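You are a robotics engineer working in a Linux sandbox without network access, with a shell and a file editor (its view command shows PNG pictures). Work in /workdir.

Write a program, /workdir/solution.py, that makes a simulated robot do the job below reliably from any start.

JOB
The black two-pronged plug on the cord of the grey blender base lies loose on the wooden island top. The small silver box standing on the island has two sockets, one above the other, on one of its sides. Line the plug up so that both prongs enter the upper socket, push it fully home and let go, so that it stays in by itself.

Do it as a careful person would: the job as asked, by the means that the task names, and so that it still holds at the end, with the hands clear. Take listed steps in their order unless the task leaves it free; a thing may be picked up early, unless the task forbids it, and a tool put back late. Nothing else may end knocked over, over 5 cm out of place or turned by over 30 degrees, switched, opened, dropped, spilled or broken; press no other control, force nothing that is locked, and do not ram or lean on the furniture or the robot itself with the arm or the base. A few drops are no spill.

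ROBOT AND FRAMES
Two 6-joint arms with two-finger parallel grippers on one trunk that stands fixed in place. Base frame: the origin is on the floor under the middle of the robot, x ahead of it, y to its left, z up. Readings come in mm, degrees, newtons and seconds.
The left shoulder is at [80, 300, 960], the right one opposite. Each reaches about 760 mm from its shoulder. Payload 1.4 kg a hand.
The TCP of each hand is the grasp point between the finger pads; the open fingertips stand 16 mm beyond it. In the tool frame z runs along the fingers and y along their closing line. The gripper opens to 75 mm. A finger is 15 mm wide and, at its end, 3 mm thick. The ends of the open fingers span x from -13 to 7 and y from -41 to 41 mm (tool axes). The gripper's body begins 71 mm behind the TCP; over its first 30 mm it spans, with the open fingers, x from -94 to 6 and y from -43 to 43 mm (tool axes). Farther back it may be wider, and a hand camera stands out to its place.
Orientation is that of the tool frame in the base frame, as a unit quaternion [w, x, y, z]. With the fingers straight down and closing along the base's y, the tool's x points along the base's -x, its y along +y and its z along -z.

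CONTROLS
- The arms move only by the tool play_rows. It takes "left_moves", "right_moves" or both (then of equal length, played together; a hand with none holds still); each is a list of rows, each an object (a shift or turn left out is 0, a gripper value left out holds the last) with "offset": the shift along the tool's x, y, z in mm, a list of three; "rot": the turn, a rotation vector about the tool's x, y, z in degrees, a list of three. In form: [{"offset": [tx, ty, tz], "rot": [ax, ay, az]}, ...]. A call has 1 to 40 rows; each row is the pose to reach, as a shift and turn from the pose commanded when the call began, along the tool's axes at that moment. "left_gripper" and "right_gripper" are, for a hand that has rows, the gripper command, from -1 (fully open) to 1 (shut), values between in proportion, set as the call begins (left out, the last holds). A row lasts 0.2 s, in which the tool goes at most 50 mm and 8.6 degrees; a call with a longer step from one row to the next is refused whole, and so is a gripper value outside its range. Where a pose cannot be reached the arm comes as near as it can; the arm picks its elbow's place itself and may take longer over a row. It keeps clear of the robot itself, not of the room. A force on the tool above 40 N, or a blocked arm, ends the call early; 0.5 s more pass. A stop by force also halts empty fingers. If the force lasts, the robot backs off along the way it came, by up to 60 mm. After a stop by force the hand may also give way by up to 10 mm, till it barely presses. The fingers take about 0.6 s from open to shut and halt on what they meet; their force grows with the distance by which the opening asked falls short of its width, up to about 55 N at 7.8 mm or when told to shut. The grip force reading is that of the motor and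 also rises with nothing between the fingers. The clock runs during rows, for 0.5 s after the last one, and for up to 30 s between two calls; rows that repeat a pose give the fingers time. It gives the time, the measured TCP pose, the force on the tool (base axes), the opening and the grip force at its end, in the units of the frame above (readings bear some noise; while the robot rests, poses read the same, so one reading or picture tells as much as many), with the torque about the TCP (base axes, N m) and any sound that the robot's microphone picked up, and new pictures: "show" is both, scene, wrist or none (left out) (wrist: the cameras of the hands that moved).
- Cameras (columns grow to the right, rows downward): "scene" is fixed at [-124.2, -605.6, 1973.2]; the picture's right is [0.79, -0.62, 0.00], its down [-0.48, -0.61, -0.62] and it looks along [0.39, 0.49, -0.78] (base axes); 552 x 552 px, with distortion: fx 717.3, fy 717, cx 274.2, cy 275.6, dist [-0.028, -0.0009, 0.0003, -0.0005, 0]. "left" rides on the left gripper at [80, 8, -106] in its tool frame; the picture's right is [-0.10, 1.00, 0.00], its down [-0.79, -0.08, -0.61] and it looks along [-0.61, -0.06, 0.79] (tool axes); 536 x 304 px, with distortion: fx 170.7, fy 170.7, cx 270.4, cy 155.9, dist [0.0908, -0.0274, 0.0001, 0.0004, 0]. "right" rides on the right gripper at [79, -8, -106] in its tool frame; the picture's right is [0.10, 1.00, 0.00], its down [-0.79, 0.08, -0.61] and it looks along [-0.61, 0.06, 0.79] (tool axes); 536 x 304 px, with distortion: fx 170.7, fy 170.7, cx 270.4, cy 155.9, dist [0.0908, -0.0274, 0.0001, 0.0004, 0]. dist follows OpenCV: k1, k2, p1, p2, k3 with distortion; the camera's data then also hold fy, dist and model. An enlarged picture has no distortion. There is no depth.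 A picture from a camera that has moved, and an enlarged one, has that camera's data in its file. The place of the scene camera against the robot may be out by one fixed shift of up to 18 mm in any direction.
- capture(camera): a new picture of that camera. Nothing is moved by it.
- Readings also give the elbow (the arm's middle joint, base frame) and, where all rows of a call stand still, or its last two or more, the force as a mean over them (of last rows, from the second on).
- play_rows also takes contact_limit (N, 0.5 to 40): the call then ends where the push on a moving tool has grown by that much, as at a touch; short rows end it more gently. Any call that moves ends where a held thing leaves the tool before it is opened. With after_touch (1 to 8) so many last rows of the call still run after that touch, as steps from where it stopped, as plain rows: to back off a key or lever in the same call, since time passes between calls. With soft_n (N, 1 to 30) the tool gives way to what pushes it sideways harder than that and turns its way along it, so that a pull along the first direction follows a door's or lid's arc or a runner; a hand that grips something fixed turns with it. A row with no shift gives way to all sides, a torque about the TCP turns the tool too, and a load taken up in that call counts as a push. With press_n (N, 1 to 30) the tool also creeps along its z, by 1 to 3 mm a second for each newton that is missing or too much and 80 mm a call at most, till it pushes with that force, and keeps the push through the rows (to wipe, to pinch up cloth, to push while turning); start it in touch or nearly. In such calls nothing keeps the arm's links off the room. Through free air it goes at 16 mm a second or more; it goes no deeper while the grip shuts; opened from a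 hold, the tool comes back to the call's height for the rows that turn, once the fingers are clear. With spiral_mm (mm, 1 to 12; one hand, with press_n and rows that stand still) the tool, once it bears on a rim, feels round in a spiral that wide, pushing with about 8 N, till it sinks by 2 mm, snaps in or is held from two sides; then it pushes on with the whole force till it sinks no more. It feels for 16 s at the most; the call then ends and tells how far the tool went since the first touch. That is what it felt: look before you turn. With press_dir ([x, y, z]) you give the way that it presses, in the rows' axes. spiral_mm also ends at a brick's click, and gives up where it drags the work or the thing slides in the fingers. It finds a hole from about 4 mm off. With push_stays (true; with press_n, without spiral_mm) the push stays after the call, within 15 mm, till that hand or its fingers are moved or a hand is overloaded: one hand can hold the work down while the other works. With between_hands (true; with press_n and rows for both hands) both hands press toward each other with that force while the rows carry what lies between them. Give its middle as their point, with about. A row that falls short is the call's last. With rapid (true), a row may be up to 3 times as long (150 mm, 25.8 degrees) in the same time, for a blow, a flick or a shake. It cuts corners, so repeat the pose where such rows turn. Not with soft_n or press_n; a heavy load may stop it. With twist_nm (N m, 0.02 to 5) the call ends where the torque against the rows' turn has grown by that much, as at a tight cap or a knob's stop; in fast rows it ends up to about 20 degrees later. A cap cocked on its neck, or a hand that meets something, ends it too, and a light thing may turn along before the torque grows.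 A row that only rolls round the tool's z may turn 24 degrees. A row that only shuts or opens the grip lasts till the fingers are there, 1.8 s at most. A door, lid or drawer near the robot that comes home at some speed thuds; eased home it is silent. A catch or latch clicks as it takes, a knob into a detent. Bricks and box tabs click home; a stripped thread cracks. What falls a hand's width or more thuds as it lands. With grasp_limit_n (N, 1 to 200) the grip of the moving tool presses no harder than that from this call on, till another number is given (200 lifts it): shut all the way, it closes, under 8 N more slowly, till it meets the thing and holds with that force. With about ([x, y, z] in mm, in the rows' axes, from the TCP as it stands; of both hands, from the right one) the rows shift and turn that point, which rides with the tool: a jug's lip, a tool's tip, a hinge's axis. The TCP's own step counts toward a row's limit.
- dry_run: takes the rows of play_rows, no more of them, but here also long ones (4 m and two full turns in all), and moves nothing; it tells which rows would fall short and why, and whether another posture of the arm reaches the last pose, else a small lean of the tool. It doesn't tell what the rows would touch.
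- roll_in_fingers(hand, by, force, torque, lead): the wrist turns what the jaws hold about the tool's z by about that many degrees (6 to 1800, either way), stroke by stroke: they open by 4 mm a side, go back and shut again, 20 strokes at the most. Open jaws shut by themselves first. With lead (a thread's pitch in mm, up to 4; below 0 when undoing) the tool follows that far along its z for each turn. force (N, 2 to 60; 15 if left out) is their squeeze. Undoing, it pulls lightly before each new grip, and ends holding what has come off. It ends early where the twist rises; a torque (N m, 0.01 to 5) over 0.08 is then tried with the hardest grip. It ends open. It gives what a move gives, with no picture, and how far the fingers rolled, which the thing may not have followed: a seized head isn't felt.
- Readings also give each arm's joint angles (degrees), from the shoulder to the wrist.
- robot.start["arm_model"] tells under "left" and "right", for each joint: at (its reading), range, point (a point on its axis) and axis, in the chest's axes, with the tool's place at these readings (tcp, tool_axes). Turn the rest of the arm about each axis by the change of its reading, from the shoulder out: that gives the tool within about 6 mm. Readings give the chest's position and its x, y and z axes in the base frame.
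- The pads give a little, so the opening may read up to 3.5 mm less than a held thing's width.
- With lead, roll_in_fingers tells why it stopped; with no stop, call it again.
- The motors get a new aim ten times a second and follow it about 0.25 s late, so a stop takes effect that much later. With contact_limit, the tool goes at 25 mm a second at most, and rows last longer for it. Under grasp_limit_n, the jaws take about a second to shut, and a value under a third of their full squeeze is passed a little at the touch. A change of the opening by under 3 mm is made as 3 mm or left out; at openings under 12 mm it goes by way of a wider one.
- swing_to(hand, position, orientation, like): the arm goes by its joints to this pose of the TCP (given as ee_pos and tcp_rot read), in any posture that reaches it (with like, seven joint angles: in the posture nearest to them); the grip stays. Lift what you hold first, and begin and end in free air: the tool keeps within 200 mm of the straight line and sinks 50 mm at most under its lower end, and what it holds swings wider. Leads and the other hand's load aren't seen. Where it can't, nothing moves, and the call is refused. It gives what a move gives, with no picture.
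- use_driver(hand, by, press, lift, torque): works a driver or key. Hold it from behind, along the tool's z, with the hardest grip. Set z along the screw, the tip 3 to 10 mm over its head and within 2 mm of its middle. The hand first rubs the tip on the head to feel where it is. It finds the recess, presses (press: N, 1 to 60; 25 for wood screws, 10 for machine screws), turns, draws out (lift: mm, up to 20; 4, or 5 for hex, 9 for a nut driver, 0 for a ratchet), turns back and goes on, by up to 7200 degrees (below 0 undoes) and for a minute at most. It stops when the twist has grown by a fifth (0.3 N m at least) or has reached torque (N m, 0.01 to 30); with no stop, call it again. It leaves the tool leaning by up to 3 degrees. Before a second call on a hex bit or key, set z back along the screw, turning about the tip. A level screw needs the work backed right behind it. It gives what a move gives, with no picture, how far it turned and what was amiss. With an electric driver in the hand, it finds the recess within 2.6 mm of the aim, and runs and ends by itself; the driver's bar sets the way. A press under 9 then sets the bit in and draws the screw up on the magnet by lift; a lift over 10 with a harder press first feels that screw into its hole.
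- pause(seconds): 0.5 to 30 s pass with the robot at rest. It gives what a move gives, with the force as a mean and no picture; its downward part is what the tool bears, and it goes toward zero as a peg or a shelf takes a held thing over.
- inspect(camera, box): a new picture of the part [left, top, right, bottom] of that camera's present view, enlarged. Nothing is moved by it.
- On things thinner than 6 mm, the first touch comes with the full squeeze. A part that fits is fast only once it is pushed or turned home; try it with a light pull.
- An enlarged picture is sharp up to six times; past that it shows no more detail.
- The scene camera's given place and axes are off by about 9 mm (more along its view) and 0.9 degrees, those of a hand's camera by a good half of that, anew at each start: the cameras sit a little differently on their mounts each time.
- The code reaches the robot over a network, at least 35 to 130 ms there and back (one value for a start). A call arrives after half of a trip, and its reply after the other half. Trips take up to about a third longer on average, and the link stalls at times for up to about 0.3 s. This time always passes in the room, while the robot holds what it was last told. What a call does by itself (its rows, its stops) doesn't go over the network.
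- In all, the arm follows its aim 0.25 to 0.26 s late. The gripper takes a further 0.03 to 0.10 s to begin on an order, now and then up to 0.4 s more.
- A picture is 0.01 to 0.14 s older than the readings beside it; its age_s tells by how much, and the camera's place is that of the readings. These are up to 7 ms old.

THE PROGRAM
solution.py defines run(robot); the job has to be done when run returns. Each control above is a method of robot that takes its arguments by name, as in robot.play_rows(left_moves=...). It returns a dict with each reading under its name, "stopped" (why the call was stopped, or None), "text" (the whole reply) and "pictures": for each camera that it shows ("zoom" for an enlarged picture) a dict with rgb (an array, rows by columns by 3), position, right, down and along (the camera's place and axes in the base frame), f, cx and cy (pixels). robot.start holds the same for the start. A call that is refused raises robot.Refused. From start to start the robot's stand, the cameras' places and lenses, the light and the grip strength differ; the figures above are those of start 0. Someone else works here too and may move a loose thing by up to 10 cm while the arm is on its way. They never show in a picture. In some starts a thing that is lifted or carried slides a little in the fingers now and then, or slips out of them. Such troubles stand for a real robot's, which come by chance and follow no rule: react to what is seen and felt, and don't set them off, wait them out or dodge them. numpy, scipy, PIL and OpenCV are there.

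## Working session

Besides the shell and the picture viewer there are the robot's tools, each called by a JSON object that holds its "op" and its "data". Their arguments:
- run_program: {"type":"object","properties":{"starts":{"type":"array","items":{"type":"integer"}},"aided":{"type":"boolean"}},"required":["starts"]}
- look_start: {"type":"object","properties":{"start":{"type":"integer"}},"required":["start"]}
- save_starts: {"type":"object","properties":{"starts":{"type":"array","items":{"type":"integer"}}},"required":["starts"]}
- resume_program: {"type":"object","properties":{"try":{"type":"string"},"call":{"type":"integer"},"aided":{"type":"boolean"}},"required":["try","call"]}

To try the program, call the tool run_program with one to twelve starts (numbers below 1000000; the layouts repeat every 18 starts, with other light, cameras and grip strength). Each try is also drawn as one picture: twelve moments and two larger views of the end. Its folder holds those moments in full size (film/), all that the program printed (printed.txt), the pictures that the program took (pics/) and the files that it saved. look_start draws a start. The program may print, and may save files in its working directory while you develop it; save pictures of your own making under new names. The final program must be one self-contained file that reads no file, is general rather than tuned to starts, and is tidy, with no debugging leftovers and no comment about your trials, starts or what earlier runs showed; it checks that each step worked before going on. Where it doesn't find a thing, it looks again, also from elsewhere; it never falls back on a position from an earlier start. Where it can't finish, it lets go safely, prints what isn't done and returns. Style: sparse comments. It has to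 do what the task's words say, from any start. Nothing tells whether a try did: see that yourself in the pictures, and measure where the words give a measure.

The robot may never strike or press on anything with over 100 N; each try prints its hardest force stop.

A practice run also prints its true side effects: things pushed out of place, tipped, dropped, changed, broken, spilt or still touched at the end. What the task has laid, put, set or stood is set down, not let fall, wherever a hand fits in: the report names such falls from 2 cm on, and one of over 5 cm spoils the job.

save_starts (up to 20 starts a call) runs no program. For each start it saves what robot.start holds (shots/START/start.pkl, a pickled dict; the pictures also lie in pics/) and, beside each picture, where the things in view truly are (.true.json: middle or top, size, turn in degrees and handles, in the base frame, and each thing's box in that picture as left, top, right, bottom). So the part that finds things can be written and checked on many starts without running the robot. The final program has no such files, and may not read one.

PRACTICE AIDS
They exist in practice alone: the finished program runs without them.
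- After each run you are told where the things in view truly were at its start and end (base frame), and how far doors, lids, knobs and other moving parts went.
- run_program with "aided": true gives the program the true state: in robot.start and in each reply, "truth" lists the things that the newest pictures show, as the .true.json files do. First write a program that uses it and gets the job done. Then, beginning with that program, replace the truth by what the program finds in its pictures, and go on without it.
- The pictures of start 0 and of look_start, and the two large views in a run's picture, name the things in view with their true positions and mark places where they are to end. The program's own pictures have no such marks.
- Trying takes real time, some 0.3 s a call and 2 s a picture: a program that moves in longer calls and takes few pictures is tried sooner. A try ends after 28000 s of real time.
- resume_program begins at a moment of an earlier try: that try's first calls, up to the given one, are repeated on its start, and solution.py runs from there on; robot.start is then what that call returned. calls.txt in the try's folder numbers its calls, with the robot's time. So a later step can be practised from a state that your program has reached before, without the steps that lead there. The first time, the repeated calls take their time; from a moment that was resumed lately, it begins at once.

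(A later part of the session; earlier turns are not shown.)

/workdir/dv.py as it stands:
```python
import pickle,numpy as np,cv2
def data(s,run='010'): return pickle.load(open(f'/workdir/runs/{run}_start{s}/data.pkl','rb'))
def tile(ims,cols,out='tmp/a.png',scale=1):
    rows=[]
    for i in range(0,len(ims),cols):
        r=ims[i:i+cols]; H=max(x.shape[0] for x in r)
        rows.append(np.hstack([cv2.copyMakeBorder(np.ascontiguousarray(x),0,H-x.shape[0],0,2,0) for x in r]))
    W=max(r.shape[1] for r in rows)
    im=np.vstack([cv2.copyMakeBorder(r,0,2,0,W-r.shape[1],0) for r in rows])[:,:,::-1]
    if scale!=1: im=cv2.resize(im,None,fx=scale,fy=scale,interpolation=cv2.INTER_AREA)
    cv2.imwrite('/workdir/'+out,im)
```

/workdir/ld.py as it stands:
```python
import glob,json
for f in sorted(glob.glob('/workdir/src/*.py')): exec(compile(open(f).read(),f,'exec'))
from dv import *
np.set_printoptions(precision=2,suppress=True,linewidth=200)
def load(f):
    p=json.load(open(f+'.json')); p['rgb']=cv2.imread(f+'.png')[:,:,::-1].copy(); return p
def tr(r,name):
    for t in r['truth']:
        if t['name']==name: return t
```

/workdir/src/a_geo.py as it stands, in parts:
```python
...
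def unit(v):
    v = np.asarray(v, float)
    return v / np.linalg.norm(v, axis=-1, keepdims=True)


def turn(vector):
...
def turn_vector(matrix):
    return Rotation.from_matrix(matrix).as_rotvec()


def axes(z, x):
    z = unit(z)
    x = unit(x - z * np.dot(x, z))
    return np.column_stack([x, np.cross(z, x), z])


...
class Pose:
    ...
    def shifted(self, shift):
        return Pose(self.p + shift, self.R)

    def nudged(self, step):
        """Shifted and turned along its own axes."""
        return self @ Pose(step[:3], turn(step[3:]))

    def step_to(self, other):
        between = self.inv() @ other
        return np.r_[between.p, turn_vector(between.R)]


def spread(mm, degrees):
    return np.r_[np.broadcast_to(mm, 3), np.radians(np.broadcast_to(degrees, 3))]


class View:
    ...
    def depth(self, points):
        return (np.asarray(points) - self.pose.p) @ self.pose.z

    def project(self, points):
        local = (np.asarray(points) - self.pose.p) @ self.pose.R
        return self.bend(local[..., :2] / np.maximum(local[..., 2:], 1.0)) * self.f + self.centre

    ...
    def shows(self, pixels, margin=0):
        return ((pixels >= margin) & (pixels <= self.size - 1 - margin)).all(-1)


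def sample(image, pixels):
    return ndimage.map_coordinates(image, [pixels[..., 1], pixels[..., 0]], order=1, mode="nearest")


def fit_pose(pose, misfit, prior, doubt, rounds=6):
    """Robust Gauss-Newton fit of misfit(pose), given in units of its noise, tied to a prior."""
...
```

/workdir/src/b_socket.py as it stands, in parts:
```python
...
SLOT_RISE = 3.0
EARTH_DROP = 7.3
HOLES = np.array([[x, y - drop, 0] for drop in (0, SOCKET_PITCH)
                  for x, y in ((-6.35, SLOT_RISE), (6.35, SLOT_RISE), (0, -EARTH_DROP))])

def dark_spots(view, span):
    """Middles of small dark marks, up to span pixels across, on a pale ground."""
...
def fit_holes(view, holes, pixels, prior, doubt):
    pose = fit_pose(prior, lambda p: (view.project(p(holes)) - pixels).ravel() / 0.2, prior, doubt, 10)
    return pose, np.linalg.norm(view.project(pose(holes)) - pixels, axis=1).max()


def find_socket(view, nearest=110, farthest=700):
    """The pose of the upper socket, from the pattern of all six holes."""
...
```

```bash
cd /workdir; sed -i 's/EARTH_DROP = 7.3/EARTH_DROP = 7.4/' src/b_socket.py; python3 -c "
from ld import *
def up(im,box,s=3):
    x=im[box[1]:box[3],box[0]:box[2]].astype(np.float32)/255
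    return (cv2.resize(x**0.55,None,fx=s,fy=s,interpolation=cv2.INTER_CUBIC).clip(0,1)*255).astype(np.uint8)
ims=[up(data(9)['b_p']['rgb'],(160,100,300,300),2.5),up(load('runs/004_start0/pics/010_zoom')['rgb'],(260,20,430,260),2.1),up(load('runs/005_start0/pics/022_zoom')['rgb'],(180,0,360,270),1.85),up(load('runs/002_start9/pics/001_zoom')['rgb'],(185,120,370,335),2.3)]
tile(ims,4)"
```

```text
(no output)
```

View /workdir/tmp/a.png

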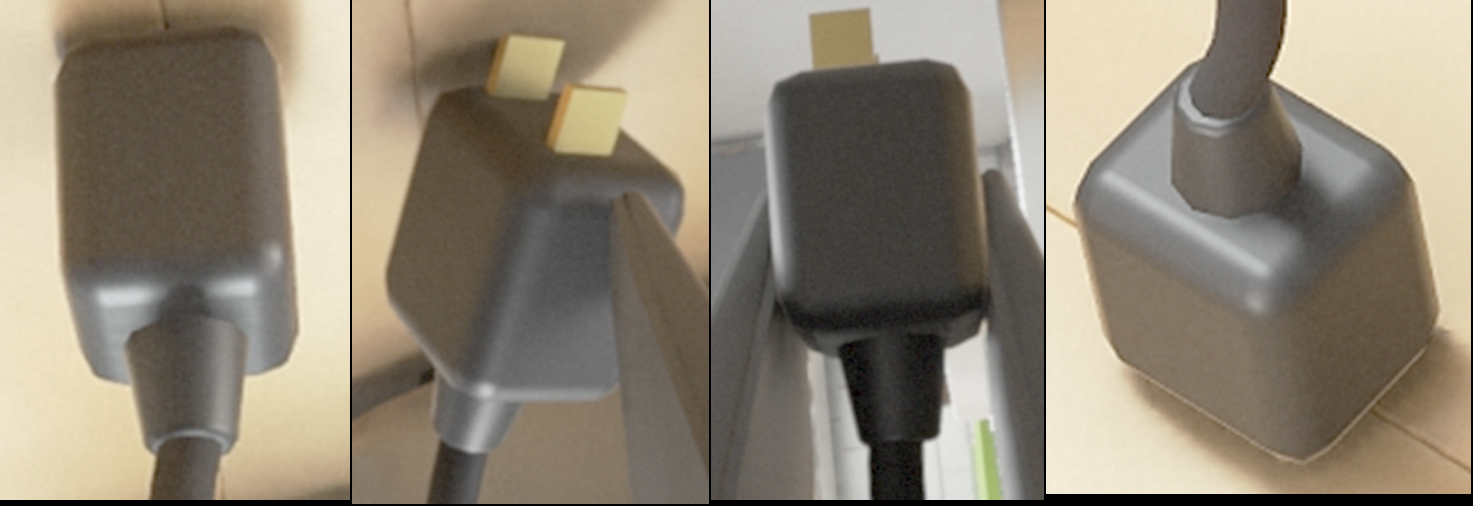

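```bash
cd /workdir; cat > src/c_plug.py <<'EOF'


# ---------------------------------------------------------------- the plug
# Its frame: origin in the middle of its face, z toward the cord, x from prong to prong.

def block(low, high, bevel=0.0):
    low, high = np.array(low, float) + bevel, np.array(high, float) - bevel
    corners = np.array(list(np.ndindex(2, 2, 2)))
    ways = unit(corners[1:]) if bevel else np.zeros((1, 3))
    return np.concatenate([low + c * (high - low) + bevel * ways * (2 * c - 1) for c in corners])


def cone(z0, r0, z1, r1):
    around = np.arange(16) * np.pi / 8
    return np.array([[r * np.cos(a), r * np.sin(a), z] for z, r in ((z0, r0), (z1, r1)) for a in around])


BODY = block((-12, -10, 0), (12, 10, 26), 3.0)
RELIEF = cone(26, 5.5, 36, 4.0)
CORD_STUB = cone(35, 4.0, 44, 4.0)
PRONG_LENGTH = 8.0
PRONGS = [block((x - 0.75, -3.2, -PRONG_LENGTH), (x + 0.75, 3.2, 0)) for x in (-6.35, 6.35)]
MIDDLE = np.array([0, 0, 13.0])


def hull(pixels):
    return cv2.convexHull(pixels.astype(np.float32), returnPoints=False).ravel()


def outline(view, pose, prongs):
    """Points of the plug's outline, their outward normals in the picture and whether they are of a prong."""
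    parts = [BODY, RELIEF] + (PRONGS if prongs else []) + [CORD_STUB]
    scale = view.scale(pose.p)
    shapes = []
    for part in parts:
        pixels = view.project(pose(part))
        order = hull(pixels)
        side = np.roll(pixels[order], -1, 0) - pixels[order]
        length = np.linalg.norm(side, axis=1) + 1e-9
        shapes.append((part[order], pixels[order], length, side[:, ::-1] * [1, -1] / length[:, None]))
    found = []
    for index, (corners, _, length, normals) in enumerate(shapes[:-1]):
        ends = np.r_[0, np.cumsum(length)]
        at = np.arange(0.3 * scale, ends[-1], 0.7 * scale)
        side = np.searchsorted(ends, at) - 1
        points = corners[side] + ((at - ends[side]) / length[side])[:, None] * (np.roll(corners, -1, 0) - corners)[side]
        pixels = view.project(pose(points))
        keep = view.shows(pixels, 4)
        for other, (_, starts, _, outward) in enumerate(shapes):
            if other != index:
                keep &= (pixels @ outward.T - (starts * outward).sum(1)).max(1) > 0.6 * scale
        found.append((points[keep], normals[side][keep], np.full(keep.sum(), index > 1)))
    return [np.concatenate(column) for column in zip(*found)]


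def find_edges(view, pixels, normals, brass, reach):
    """Along each normal, the distance to the step from the dark plug to what lies behind, and its contrast."""
    steps = np.arange(-int(reach) - 3, int(reach) + 4)
    across = normals[:, ::-1] * [1, -1]
    at = pixels[:, None, None] + normals[:, None, None] * steps[:, None, None] \
        + across[:, None, None] * np.arange(-1, 2)[:, None]
    profile = np.where(brass[:, None], sample(view.rgb[..., 2], at).mean(2), sample(view.grey, at).mean(2))
    profile = ndimage.gaussian_filter1d(profile, 0.7, axis=1)
    slope = np.gradient(profile, axis=1)
    level = np.log(profile + 20)
    contrast = np.roll(level, -2, 1) - np.roll(level, 2, 1)
    peak = (slope >= np.roll(slope, 1, 1)) & (slope > np.roll(slope, -1, 1)) & (np.abs(steps) <= reach)
    best = (contrast * peak * np.exp(-0.7 * (steps / reach) ** 2)).argmax(1).clip(1, len(steps) - 2)
    rows = np.arange(len(pixels))
    before, here, after = (slope[rows, best + k] for k in (-1, 0, 1))
    fraction = np.clip(0.5 * (before - after) / np.minimum(before - 2 * here + after, -1e-6), -1, 1)
    return steps[best] + fraction, (contrast * peak)[rows, best]


def fit_plug(view, pose, prior, doubt, prongs, reaches=(4, 3, 2, 1.3, 0.8, 0.6)):
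    """The plug's pose by its outline, and the share of that outline that the picture bears out."""
    for reach in reaches:
        if not 70 < view.depth(pose.p) < 1500:
            return pose, 0.0
        scale = view.scale(pose.p)
        points, normals, brass = outline(view, pose, prongs)
        if len(points) < 40:
            return pose, 0.0
        pixels = view.project(pose(points))
        offset, contrast = find_edges(view, pixels, normals, brass, max(2.0, reach * scale))
        good = contrast > 0.15
        if good.sum() < 25:
            return pose, 0.0
        edges = pixels + normals * offset[:, None]
        noise = (0.4 + 0.2 * reach * scale) / np.sqrt(np.clip(contrast[good] / 0.5, 0, 1))

        def misfit(p):
            return ((view.project(p(points)) - edges) * normals).sum(1)

        pose = fit_pose(pose, lambda p: misfit(p)[good] / noise, prior, doubt, 2)
    return pose, float(np.mean(good * np.exp(-(misfit(pose) / (0.7 + 0.1 * scale)) ** 2)))
EOF
cat >> ld.py <<'EOF'
def draw(v,pose,prongs=True,s=2,half=32):
    im=cv2.resize(((v.rgb/255)**.6*255).astype(np.uint8),None,fx=s,fy=s,interpolation=cv2.INTER_CUBIC)
    pts,_,_=outline(v,pose,prongs)
    for u in v.project(pose(pts)): cv2.circle(im,tuple(np.round((u+.5)*s-.5).astype(int)),1,(0,255,0),-1)
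    c=(v.project(pose([0,0,14]))*s).astype(int); h=int(half*v.scale(pose.p)*s)
    im=cv2.copyMakeBorder(im,2*h,2*h,2*h,2*h,0); c=np.clip(c+2*h,h,np.array(im.shape[1::-1])-h)
    return cv2.resize(im[c[1]-h:c[1]+h,c[0]-int(h*.7):c[0]+int(h*.7)],(224,320),interpolation=cv2.INTER_AREA)
EOF
cat > t5.py <<'EOF'
from ld import *
import time
ims=[];obs=[]
for s in range(12):
    D=data(s)
    so=np.array(tr(D['start'],'island outlet upper socket')['centre'])+[0,3.5,-9]
    P=Pose(np.array(tr(D['start'],'blender plug')['centre'])-[0,0,18],turn(np.radians(1)*Z))
    for k in 'bc':
        p=find_socket(View(D[k+'_s']))
        if p is None: continue
        E=Pose(so,axes(Y,-X))@p.inv(); g=E.inv()@P; v=View(D[k+'_p'])
        t=time.time(); f,q=fit_plug(v,g,g,spread(10,5),False); t=time.time()-t
        e=g.step_to(f); print(s,k,e[:3],np.degrees(e[3:]),round(q,2),round(t,3))
        obs.append((v,f))
        if s<7: ims.append(draw(v,f,False))
tile(ims,7)
pickle.dump([(o[1].p,o[1].R) for o in obs],open('tmp/o.pkl','wb'))
EOF
python3 t5.py
```

```text
0 b [ 5.31  0.05 -2.64] [ 0.18  3.31 -0.7 ] 0.95 0.015
0 c [ 6.5   1.49 -0.21] [ 1.11 -5.89 -0.81] 0.63 0.017
1 b [ 4.57  0.3  -1.14] [ 0.8  -3.28 -0.78] 0.75 0.017
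1 c [ 8.25  1.79 -0.59] [ 0.87 -1.19 -0.5 ] 0.61 0.016
2 b [ 4.26 -0.01 -0.86] [ 0.68  5.8  -0.85] 0.83 0.017
2 c [4.73 1.19 0.01] [ 0.96 -3.76 -1.2 ] 0.73 0.015
3 b [ 3.56  0.34 -0.68] [ 0.79 -3.05 -0.72] 0.73 0.016
3 c [3.83 1.26 0.18] [ 0.74 -2.62 -1.08] 0.6 0.016
4 b [ 3.    0.38 -0.36] [ 0.84  3.78 -0.52] 0.94 0.014
4 c [ 4.07  1.23 -0.27] [ 0.68 -3.32 -0.93] 0.63 0.015
5 b [ 5.76  0.17 -1.64] [ 0.6  -4.98 -0.72] 0.7 0.016
5 c [ 6.28  1.48 -0.11] [ 1.31 -9.   -0.89] 0.55 0.015
6 b [ 3.86  0.31 -0.69] [ 0.58 -2.42 -0.84] 0.73 0.017
6 c [4.42 1.32 0.29] [ 1.04 -3.99 -1.05] 0.68 0.018
7 b [ 3.98  0.39 -0.54] [ 0.78  5.55 -0.81] 0.82 0.018
7 c [12.12  2.1  -5.62] [ 1.65 13.23 -5.62] 0.57 0.016
8 b [ 5.91  0.11 -1.55] [ 0.61 -6.64 -0.93] 0.69 0.016
8 c [ 6.    1.32 -0.03] [ 1.1  -5.67 -0.99] 0.68 0.017
9 b [ 4.93  0.07 -0.65] [ 0.55 -4.92 -1.06] 0.68 0.018
10 b [ 7.45  1.45 -2.85] [ 1.77  2.24 -0.79] 0.67 0.014
10 c [ 8.69  2.75 -1.17] [ 0.51  0.98 -3.14] 0.75 0.015
11 b [ 4.47  0.24 -1.12] [ 0.58 -3.04 -0.72] 0.78 0.017
11 c [ 5.34  1.41 -0.25] [ 0.6  -4.59 -0.54] 0.64 0.016
```

View /workdir/tmp/a.png

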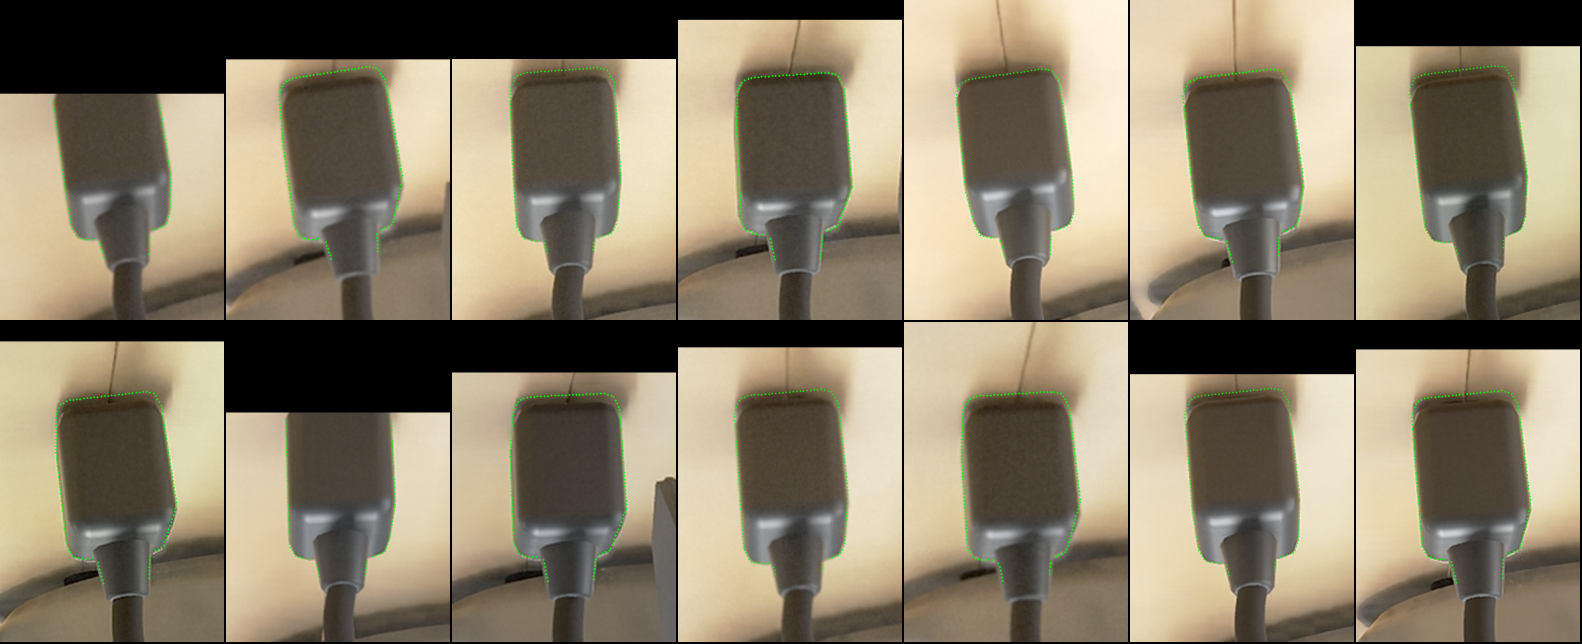

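```bash
cd /workdir; cat > t6.py <<'EOF'
from ld import *
import ld
from scipy.optimize import least_squares
obs=[]
for s in range(12):
    D=data(s)
    so=np.array(tr(D['start'],'island outlet upper socket')['centre'])+[0,3.5,-9]
    P=Pose(np.array(tr(D['start'],'blender plug')['centre'])-[0,0,18],turn(np.radians(.5)*Z))
    for k in 'bc':
        p=find_socket(View(D[k+'_s']))
        if p is None: continue
        E=Pose(so,axes(Y,-X))@p.inv(); g=E.inv()@P; obs.append([View(D[k+'_p']),g,g])
        if k=='b': obs.append([View(D['a_p']),g,g,1])
def setm(m):
    ld.BODY=block((-m[0],-m[1],0),(m[0],m[1],m[2]),m[3]); ld.RELIEF=cone(m[2],m[4],36,m[5])
m=np.array([12,10,24,3,5.5,4.])
setm(m)
for o in obs:
    if len(o)>3:
        v=o[0]; best=max((fit_plug(v,o[1].shifted([0,a,b]),o[1],spread(15,2),False) for a in(-4,0,4) for b in(-4,0,4)),key=lambda f:f[1]); o[1]=o[2]=best[0]
def dist(v,pose,edges,part):
    px=v.project(pose(part)); h=px[hull(px)]; sd=np.roll(h,-1,0)-h; n=unit(sd[:,::-1]*[1,-1])
    return (edges@n.T-(h*n).sum(1)).max(1)
for it in range(3):
    E=[]
    for o in obs:
        v=o[0]; o[2],q=fit_plug(v,o[2],o[1],spread(3,1),False,(2,1,.6))
        pts,n,br=outline(v,o[2],False); px=v.project(o[2](pts)); off,c=find_edges(v,px,n,br,max(2,.8*v.scale(o[2].p)))
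        E.append((px+n*off[:,None])[c>.3]); o.append(q) if 0 else None
    def f(x):
        setm(x[:6]); r=[]
        for i,(o,e) in enumerate(zip(obs,E)):
            d=x[6+6*i:12+6*i]*spread(1,1); p=o[2].nudged(d)
            r+= [np.minimum(dist(o[0],p,e,ld.BODY),dist(o[0],p,e,ld.RELIEF))/.5, o[1].step_to(p)/spread(.5 if len(o)==3 else 10,.6 if len(o)==3 else 2)]
        return np.concatenate(r)
    import scipy.sparse as sp
    n=len(f(np.r_[m,np.zeros(6*len(obs))])); S=sp.lil_matrix((n,6+6*len(obs))); k=0; S[:,:6]=1
    for i,e in enumerate(E): S[k:k+len(e)+6,6+6*i:12+6*i]=1; k+=len(e)+6
    r=least_squares(f,np.r_[m,np.zeros(6*len(obs))],jac_sparsity=S,loss='soft_l1',diff_step=None,max_nfev=25); m=r.x[:6]; setm(m); print(m,np.std(r.fun))
ims=[]
for o in obs:
    f,q=fit_plug(o[0],o[1],o[1],spread(10,3),False); e=o[1].step_to(f)
    if len(o)==3: print(e[:3],np.degrees(e[3:]),round(q,2))
    ims.append(draw(o[0],f,False))
tile(ims[:7],7)
EOF
python3 t6.py
```

```text
[11.71  9.8  25.49  3.03  5.56  3.94] 1.391966215169463
[11.9   9.8  26.38  3.24  5.4   4.11] 1.297546758314288
[11.93  9.78 26.34  3.22  5.41  4.09] 1.3649982912026508
[ 0.93 -0.03 -0.79] [ 0.21 -0.03 -0.22] 0.97
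[2.89 1.2  0.65] [ 0.67 -2.69 -0.9 ] 0.61
[-0.42  0.16  1.01] [ 0.66  0.16 -0.26] 0.79
[ 5.72  1.4  -0.13] [ 0.13  1.07 -1.85] 0.64
[-0.14  0.1   1.16] [ 0.6   0.12 -0.39] 0.78
[0.31 1.12 1.28] [ 0.87 -0.3  -0.6 ] 0.71
[-1.22  0.18  1.4 ] [ 0.68  0.8  -0.17] 0.78
[1.43 1.01 0.86] [ 0.4  -1.4  -1.26] 0.63
[-1.35  0.2   1.57] [ 0.88  0.83 -0.05] 0.96
[0.94 1.07 0.55] [ 0.1  -0.9   0.79] 0.58
[0.83 0.05 0.44] [ 0.64 -1.03 -0.18] 0.76
[2.27 1.13 0.54] [ 0.78 -3.88 -0.92] 0.53
[-0.88  0.3   1.44] [ 0.63  1.25 -0.32] 0.79
[1.15 1.1  1.23] [ 0.68 -2.17 -0.86] 0.66
[-0.59  0.43  1.53] [ 0.84  8.47 -0.25] 0.79
[13.35  2.3  -6.16] [ 1.47 12.8  -7.45] 0.54
[0.49 0.1  0.74] [ 0.68 -0.99 -0.3 ] 0.75
[2.33 1.04 1.05] [ 0.76 -3.04 -0.8 ] 0.65
[0.13 0.31 1.4 ] [ 0.68 -1.85 -0.53] 0.76
[ 2.82  1.16 -0.76] [ 1.77  1.42 -0.32] 0.72
[ 5.95  2.46 -0.47] [ 0.54  0.52 -3.32] 0.74
[-0.45  0.04  1.09] [ 0.44  0.18 -0.48] 0.82
[ 5.31  1.92 -0.06] [0.7  1.86 0.88] 0.68
```

View /workdir/tmp/a.png

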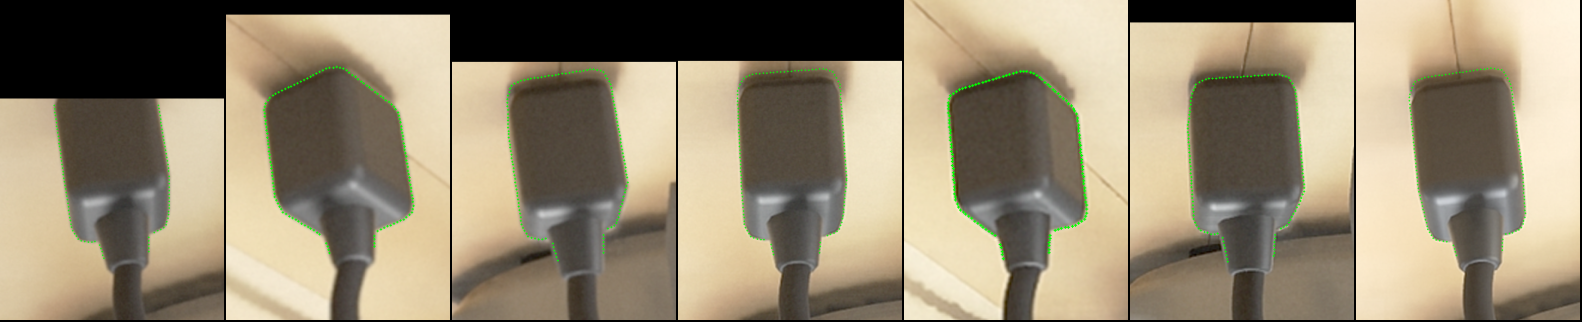

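```bash
cd /workdir; cat > t7.py <<'EOF'
from ld import *
import ld
ld.BODY=block((-12,-10,0),(12,10,26),3); ld.RELIEF=cone(26,5.5,36,4)
O=[]
for s in (0,1,2,3,4,5,6,8,11):
    D=data(s)
    so=np.array(tr(D['start'],'island outlet upper socket')['centre'])+[0,3.5,-9]
    P=Pose(np.array(tr(D['start'],'blender plug')['centre'])-[0,0,18],turn(np.radians(.5)*Z))
    for k in 'bc':
        v=View(D[k+'_s']); p=find_socket(v)
        sp=dark_spots(v,7*v.f[0]/110); e=v.project(p(HOLES)); m=np.linalg.norm(sp[None]-e[:,None],axis=2).argmin(1)
        E=Pose(so,axes(Y,-X))@p.inv(); g=E.inv()@P
        f,q=fit_plug(View(D[k+'_p']),g,g,spread(10,1),False)
        O.append((v,sp[m],p,so,P,f,np.array(D[k]['left_ee_pos'])))
for pitch in (41,42,43):
  for hs in (6.2,6.35,6.5):
    H=np.array([[x,y-d,0] for d in(0,pitch) for x,y in((-hs,3),(hs,3),(0,-7.4*pitch/42))])
    R=[]
    for v,px,p,so,P,f,tcp in O:
        p,miss=fit_holes(v,H,px,p,spread(100,100)); E=Pose(so,axes(Y,-X))@p.inv()
        R.append(np.r_[E(f([0,0,26]))-P([0,0,26]),E(tcp)-tcp,np.degrees(turn_vector(E.R)),miss])
    R=np.array(R); print(pitch,hs,R[0::2,:3].mean(0),R[1::2,:3].mean(0),(R[1::2]-R[0::2])[:,3:9].mean(0),R[:,9].mean().round(2))
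EOF
python3 t7.py
```

```text
41 6.2 [ 8.13 -3.86 -1.96] [ 7.34 -2.62  0.42] [-3.01 -0.16  1.32  0.15  0.18 -0.54] 0.32
41 6.35 [ 5.08 -3.49 -2.55] [ 3.62 -2.29  0.3 ] [-3.04 -0.05  2.22  0.37  0.47 -0.29] 0.31
41 6.5 [ 2.18 -3.21 -3.11] [ 0.13 -2.08  0.18] [-3.04  0.07  3.04  0.57  0.73 -0.06] 0.3
42 6.2 [ 6.62 -0.4  -0.36] [7.41 0.64 0.03] [-2.12 -0.43 -1.18 -0.18 -0.21 -0.8 ] 0.24
42 6.35 [ 3.38 -0.01 -1.02] [3.43 1.02 0.  ] [-2.19 -0.33 -0.08  0.1   0.13 -0.53] 0.19
42 6.5 [ 0.31  0.28 -1.64] [-0.29  1.28 -0.06] [-2.21 -0.23  0.9   0.34  0.43 -0.29] 0.18
43 6.2 [5.3  3.13 1.32] [ 7.77  3.91 -0.57] [-1.16 -0.69 -4.   -0.58 -0.67 -1.08] 0.4
43 6.35 [1.86 3.54 0.62] [ 3.51  4.38 -0.45] [-1.29 -0.59 -2.68 -0.24 -0.28 -0.79] 0.31
43 6.5 [-1.39  3.85 -0.05] [-0.48  4.73 -0.35] [-1.37 -0.45 -1.43  0.07  0.09 -0.54] 0.25
```

```bash
cd /workdir; sed -i 's/(-6.35, SLOT_RISE), (6.35, SLOT_RISE)/(-6.5, SLOT_RISE), (6.5, SLOT_RISE)/' src/b_socket.py; sed -i 's/for x in (-6.35, 6.35)/for x in (-6.5, 6.5)/' src/c_plug.py
cat > src/d_fingers.py <<'EOF'


# ---------------------------------------------------------------- the fingers

FINGERTIPS = np.array([[-3.0, -39.0, 16.0], [-3.0, 39.0, 16.0]])


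def fingertip_pixels(view, tool):
    """Where the two open fingers end in the picture."""
    scale = view.scale(tool.p)
    grey = cv2.GaussianBlur(view.grey, (0, 0), 0.8)
    disc = cv2.getStructuringElement(cv2.MORPH_ELLIPSE, (int(1.2 * scale) | 1,) * 2)
    rows, cols = np.indices(grey.shape)
    tips = []
    for tip in FINGERTIPS:
        end, root = view.project(tool([tip, tip + [4, np.sign(tip[1]) * 2, -18]]))
        along = unit(end - root)
        near = np.hypot(cols - end[0], rows - end[1]) < 22 * scale
        if not near.any():
            return None
        dark, light = np.percentile(grey[near], (4, 60))
        mask = cv2.morphologyEx((near & (grey < (dark + light) / 2)).astype(np.uint8), cv2.MORPH_OPEN, disc)
        labels, count = ndimage.label(mask)
        votes = np.bincount(labels[np.hypot(cols - root[0], rows - root[1]) < 8 * scale], minlength=count + 1)[1:]
        if not votes.any():
            return None
        row, col = np.nonzero(labels == votes.argmax() + 1)
        points = np.column_stack([col, row])
        height = points @ along
        apex = points[height > height.max() - 0.7 * scale]
        if np.ptp(apex, axis=0).max() > 5 * scale:
            return None
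        tips.append(apex.mean(0))
    return np.array(tips)
EOF
cat > t8.py <<'EOF'
from ld import *
def tool(r,h='left'):
    q=r[h+'_tcp_rot']; return Pose(r[h+'_ee_pos'],Rotation.from_quat([*q[1:],q[0]]).as_matrix())
L=[];ims=[]
for s in range(12):
    D=data(s); v=View(D['a_f']); T=tool(D['a']); px=fingertip_pixels(v,T)
    cam=T.inv()@v.pose
    if px is None: print(s,None); continue
    rays=v.ray(px)@T.R
    tips=cam.p+rays*((16-cam.p[2])/rays[:,2])[:,None]
    print(s,cam.p,cam.z,round(v.f[0]),tips[:,:2].ravel()); L.append(tips[:,:2].ravel())
    for u in px:
        im=cv2.copyMakeBorder(v.rgb.astype(np.uint8),60,60,60,60,0); c=np.round(u+60).astype(int); cv2.circle(im,tuple(c),1,(0,255,0),-1); ims.append(im[c[1]-30:c[1]+60,c[0]-45:c[0]+45])
print(np.mean(L,0),np.std(L,0)); tile(ims,12)
EOF
python3 t8.py
```

```text
0 None
1 [  79.09    7.62 -104.61] [-0.61 -0.06  0.79] 692 [  4.32 -34.4    6.96  17.1 ]
2 [  80.27    8.58 -105.72] [-0.61 -0.06  0.79] 692 [  4.56 -37.76   4.05  36.88]
3 [  78.86    8.03 -105.1 ] [-0.61 -0.06  0.79] 692 [  4.22 -36.77  -9.84  17.43]
4 [  79.61    8.81 -105.44] [-0.61 -0.06  0.79] 692 [ 18.96 -21.95  11.61  18.63]
5 [  79.92    8.85 -105.16] [-0.61 -0.06  0.79] 692 [  1.09 -36.81 -11.95  21.14]
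6 [  79.29    7.76 -104.69] [-0.61 -0.06  0.79] 692 [ 10.05 -38.58  -9.23  17.81]
7 None
8 [  79.28    8.38 -105.15] [-0.61 -0.06  0.79] 692 [  8.94 -30.47   8.73  40.28]
9 [  80.99    8.2  -106.16] [-0.61 -0.06  0.79] 692 [  3.92 -41.37 -15.63  19.1 ]
10 [  81.07    7.41 -106.16] [-0.61 -0.06  0.79] 692 [ 12.38 -31.62  -3.29  32.82]
11 None
[  7.6  -34.41  -2.06  24.58] [5.24 5.45 9.53 8.79]
```

View /workdir/tmp/a.png

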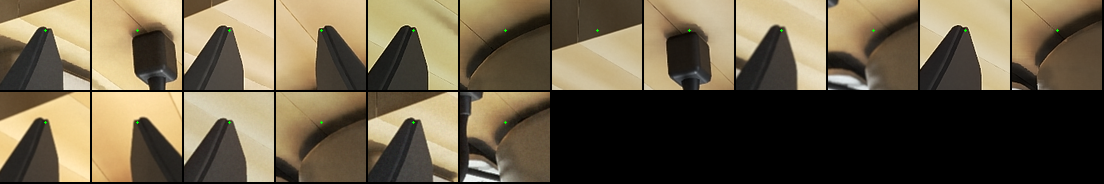

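```bash
cd /workdir; ls; ls src runs; cat kin.py lib0.py mk.sh ld.py dv.py out.sh
```

```text
dv.py
e1.py
kin.py
ld.py
lib0.py
mk.sh
out.sh
pics
runs
sheet.py
shots
solution.py
src
start0
t1.py
t2.py
t3.py
t4.py
t5.py
t6.py
t7.py
t8.py
tmp
runs:
002_start9
003_start0
004_start0
005_start0
006_start0
007_start0
008_start0
009_start0
010_start0
010_start1
010_start10
010_start11
010_start2
010_start3
010_start4
010_start5
010_start6
010_start7
010_start8
010_start9

src:
a_geo.py
b_socket.py
c_plug.py
d_fingers.py
import numpy as np
from scipy.spatial.transform import Rotation as Rot
def unit(v):
    v=np.asarray(v,float); return v/np.linalg.norm(v)
def rotm(v):
    a=np.linalg.norm(v)
    if a<1e-12: return np.eye(3)
    x,y,z=np.asarray(v)/a; K=np.array([[0,-z,y],[z,0,-x],[-y,x,0]])
    return np.eye(3)+np.sin(a)*K+(1-np.cos(a))*K@K
def rotv(R): return Rot.from_matrix(R).as_rotvec()
def frame(z,x):
    z=unit(z); x=unit(np.asarray(x,float)-z*np.dot(x,z)); return np.column_stack([x,np.cross(z,x),z])
class Kin:
    def __init__(s,start,hand):
        m=start['arm_model'][hand]; s.idx=[i for i,a in enumerate(m['axis']) if np.linalg.norm(a)>.5]
        o=np.array(start['chest position']); C=np.array(start['chest axes']).T
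        s.at=np.radians(m['at'])[s.idx]; s.lim=np.radians(m['range'])[s.idx]
        s.pt=np.array(m['point'])[s.idx]@C.T+o; s.ax=np.array([unit(m['axis'][i]) for i in s.idx])@C.T
        s.tcp=C@m['tcp']+o; u,_,v=np.linalg.svd(C@np.array(m['tool_axes']).T); s.R=u@v
    def fk(s,q):
        R=np.eye(3); t=np.zeros(3); P=[]; A=[]
        for p,a,d in zip(s.pt,s.ax,q-s.at):
            P.append(R@p+t); A.append(R@a)
            Q=rotm(a*d); t=t+R@(p-Q@p); R=R@Q
        return R@s.tcp+t,R@s.R,np.array(P),np.array(A)
    def ik(s,p,R,q,it=40):
        q=q.copy()
        for _ in range(it):
            t,Q,P,A=s.fk(q); e=np.r_[p-t,200*rotv(R@Q.T)]
            if np.linalg.norm(e)<.05: break
            J=np.vstack([np.cross(A,t-P).T,200*A.T])
            d=np.linalg.solve(J.T@J+25*np.eye(6),J.T@e); q=np.clip(q+d*min(1,.3/np.abs(d).max()),*s.lim.T)
        return q,np.linalg.norm(e)
    def margin(s,q): return np.degrees(np.minimum(q-s.lim[:,0],s.lim[:,1]-q).min())
import numpy as np, cv2, pickle, time
def quat2R(q): return Rot.from_quat([q[1],q[2],q[3],q[0]]).as_matrix()
def R2quat(R):
    q=Rot.from_matrix(R).as_quat(); return [float(x) for x in (q[3],q[0],q[1],q[2])]
def project(pic,P):
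    P=np.atleast_2d(P)-np.asarray(pic['position'])
    d=P@np.asarray(pic['along']); x=P@np.asarray(pic['right'])/d; y=P@np.asarray(pic['down'])/d
    if pic.get('dist') is not None:
        k1,k2,p1,p2,k3=pic['dist']; r=x*x+y*y; g=1+k1*r+k2*r*r+k3*r**3
        x,y=x*g+2*p1*x*y+p2*(r+2*x*x),y*g+p1*(r+2*y*y)+2*p2*x*y
    return np.column_stack([pic['f']*x+pic['cx'],pic.get('fy',pic['f'])*y+pic['cy']])
class Bot:
    def __init__(s,robot):
        s.r=robot; s.last=robot.start
        s.cmd={h:s.pose(h) for h in('left','right')}
        s.pics=dict(robot.start.get('pictures',{}))
        s.n=0
    def pose(s,h): return np.array(s.last[h+'_ee_pos']),quat2R(s.last[h+'_tcp_rot'])
    def truth(s,name,r=None):
        for t in (r or s.last).get('truth') or []:
            if t['name']==name: return t
    def note(s,h):
        p,R=s.cmd[h]; q,Q=s.pose(h); s.pics.update(s.last.get('pictures',{})); s.n+=1
        t=s.truth('blender plug')
        print(s.n,h[0],'at',q.round(1),'err',(q-p).round(1),Rot.from_matrix(Q@R.T).as_rotvec(degrees=True).round(1),'F',s.last[h+'_contact_force'],'J',[round(x) for x in s.last[h+'_joint angles']],'op',s.last[h+'_opening'],s.last[h+'_grip_force'],s.last['stopped'] or '', t and (t['centre'],t['yaw'],t['tilt']) or '')
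        for l in s.last['text'].split('\n'):
            if not l.startswith(('t:','left_','right_','chest','left joints','right joints')): print('    >',l)
    def move(s,h,p,R=None,step=30,ang=7,hold=1,**kw):
        p0,R0=s.cmd[h]; R=R0 if R is None else R; p=np.asarray(p,float)
        d=R0.T@(p-p0); rv=Rot.from_matrix(R0.T@R).as_rotvec(degrees=True)
        n=int(max(1,np.ceil(np.linalg.norm(d)/step),np.ceil(np.linalg.norm(rv)/ang)))
        rows=[{'offset':list(d*(i+1)/n),'rot':list(rv*(i+1)/n)} for i in range(n)]
        rows+=[rows[-1]]*hold
        s.last=s.r.play_rows(**{h+'_moves':rows},**kw); s.cmd[h]=(p,R)
        s.note(h)
        return s.last
    def zoom(s,cam,P,half,name=None):
        pic=s.pics[cam]; H,W=pic['rgb'].shape[:2]
        u=project(pic,P)[0]; hw,hh=half,half*H/W
        u=np.clip(u,[hw,hh],[W-hw,H-hh])
        r=s.r.inspect(camera=cam,box=[int(u[0]-hw),int(u[1]-hh),int(u[0]+hw),int(u[1]+hh)]); s.n+=1
        return r['pictures']['zoom']
cat kin.py lib0.py "$1" > solution.py
import glob,json
for f in sorted(glob.glob('/workdir/src/*.py')): exec(compile(open(f).read(),f,'exec'))
from dv import *
np.set_printoptions(precision=2,suppress=True,linewidth=200)
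def load(f):
    p=json.load(open(f+'.json')); p['rgb']=cv2.imread(f+'.png')[:,:,::-1].copy(); return p
def tr(r,name):
    for t in r['truth']:
        if t['name']==name: return t
def draw(v,pose,prongs=True,s=2,half=32):
    im=cv2.resize(((v.rgb/255)**.6*255).astype(np.uint8),None,fx=s,fy=s,interpolation=cv2.INTER_CUBIC)
    pts,_,_=outline(v,pose,prongs)
    for u in v.project(pose(pts)): cv2.circle(im,tuple(np.round((u+.5)*s-.5).astype(int)),1,(0,255,0),-1)
    c=(v.project(pose([0,0,14]))*s).astype(int); h=int(half*v.scale(pose.p)*s)
    im=cv2.copyMakeBorder(im,2*h,2*h,2*h,2*h,0); c=np.clip(c+2*h,h,np.array(im.shape[1::-1])-h)
    return cv2.resize(im[c[1]-h:c[1]+h,c[0]-int(h*.7):c[0]+int(h*.7)],(224,320),interpolation=cv2.INTER_AREA)
import pickle,numpy as np,cv2
def data(s,run='010'): return pickle.load(open(f'/workdir/runs/{run}_start{s}/data.pkl','rb'))
def tile(ims,cols,out='tmp/a.png',scale=1):
    rows=[]
    for i in range(0,len(ims),cols):
        r=ims[i:i+cols]; H=max(x.shape[0] for x in r)
        rows.append(np.hstack([cv2.copyMakeBorder(np.ascontiguousarray(x),0,H-x.shape[0],0,2,0) for x in r]))
    W=max(r.shape[1] for r in rows)
    im=np.vstack([cv2.copyMakeBorder(r,0,2,0,W-r.shape[1],0) for r in rows])[:,:,::-1]
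    if scale!=1: im=cv2.resize(im,None,fx=scale,fy=scale,interpolation=cv2.INTER_AREA)
    cv2.imwrite('/workdir/'+out,im)
d=$(ls -d /workdir/runs/* | tail -1); cut -c1-${1:-220} $d/printed.txt
```

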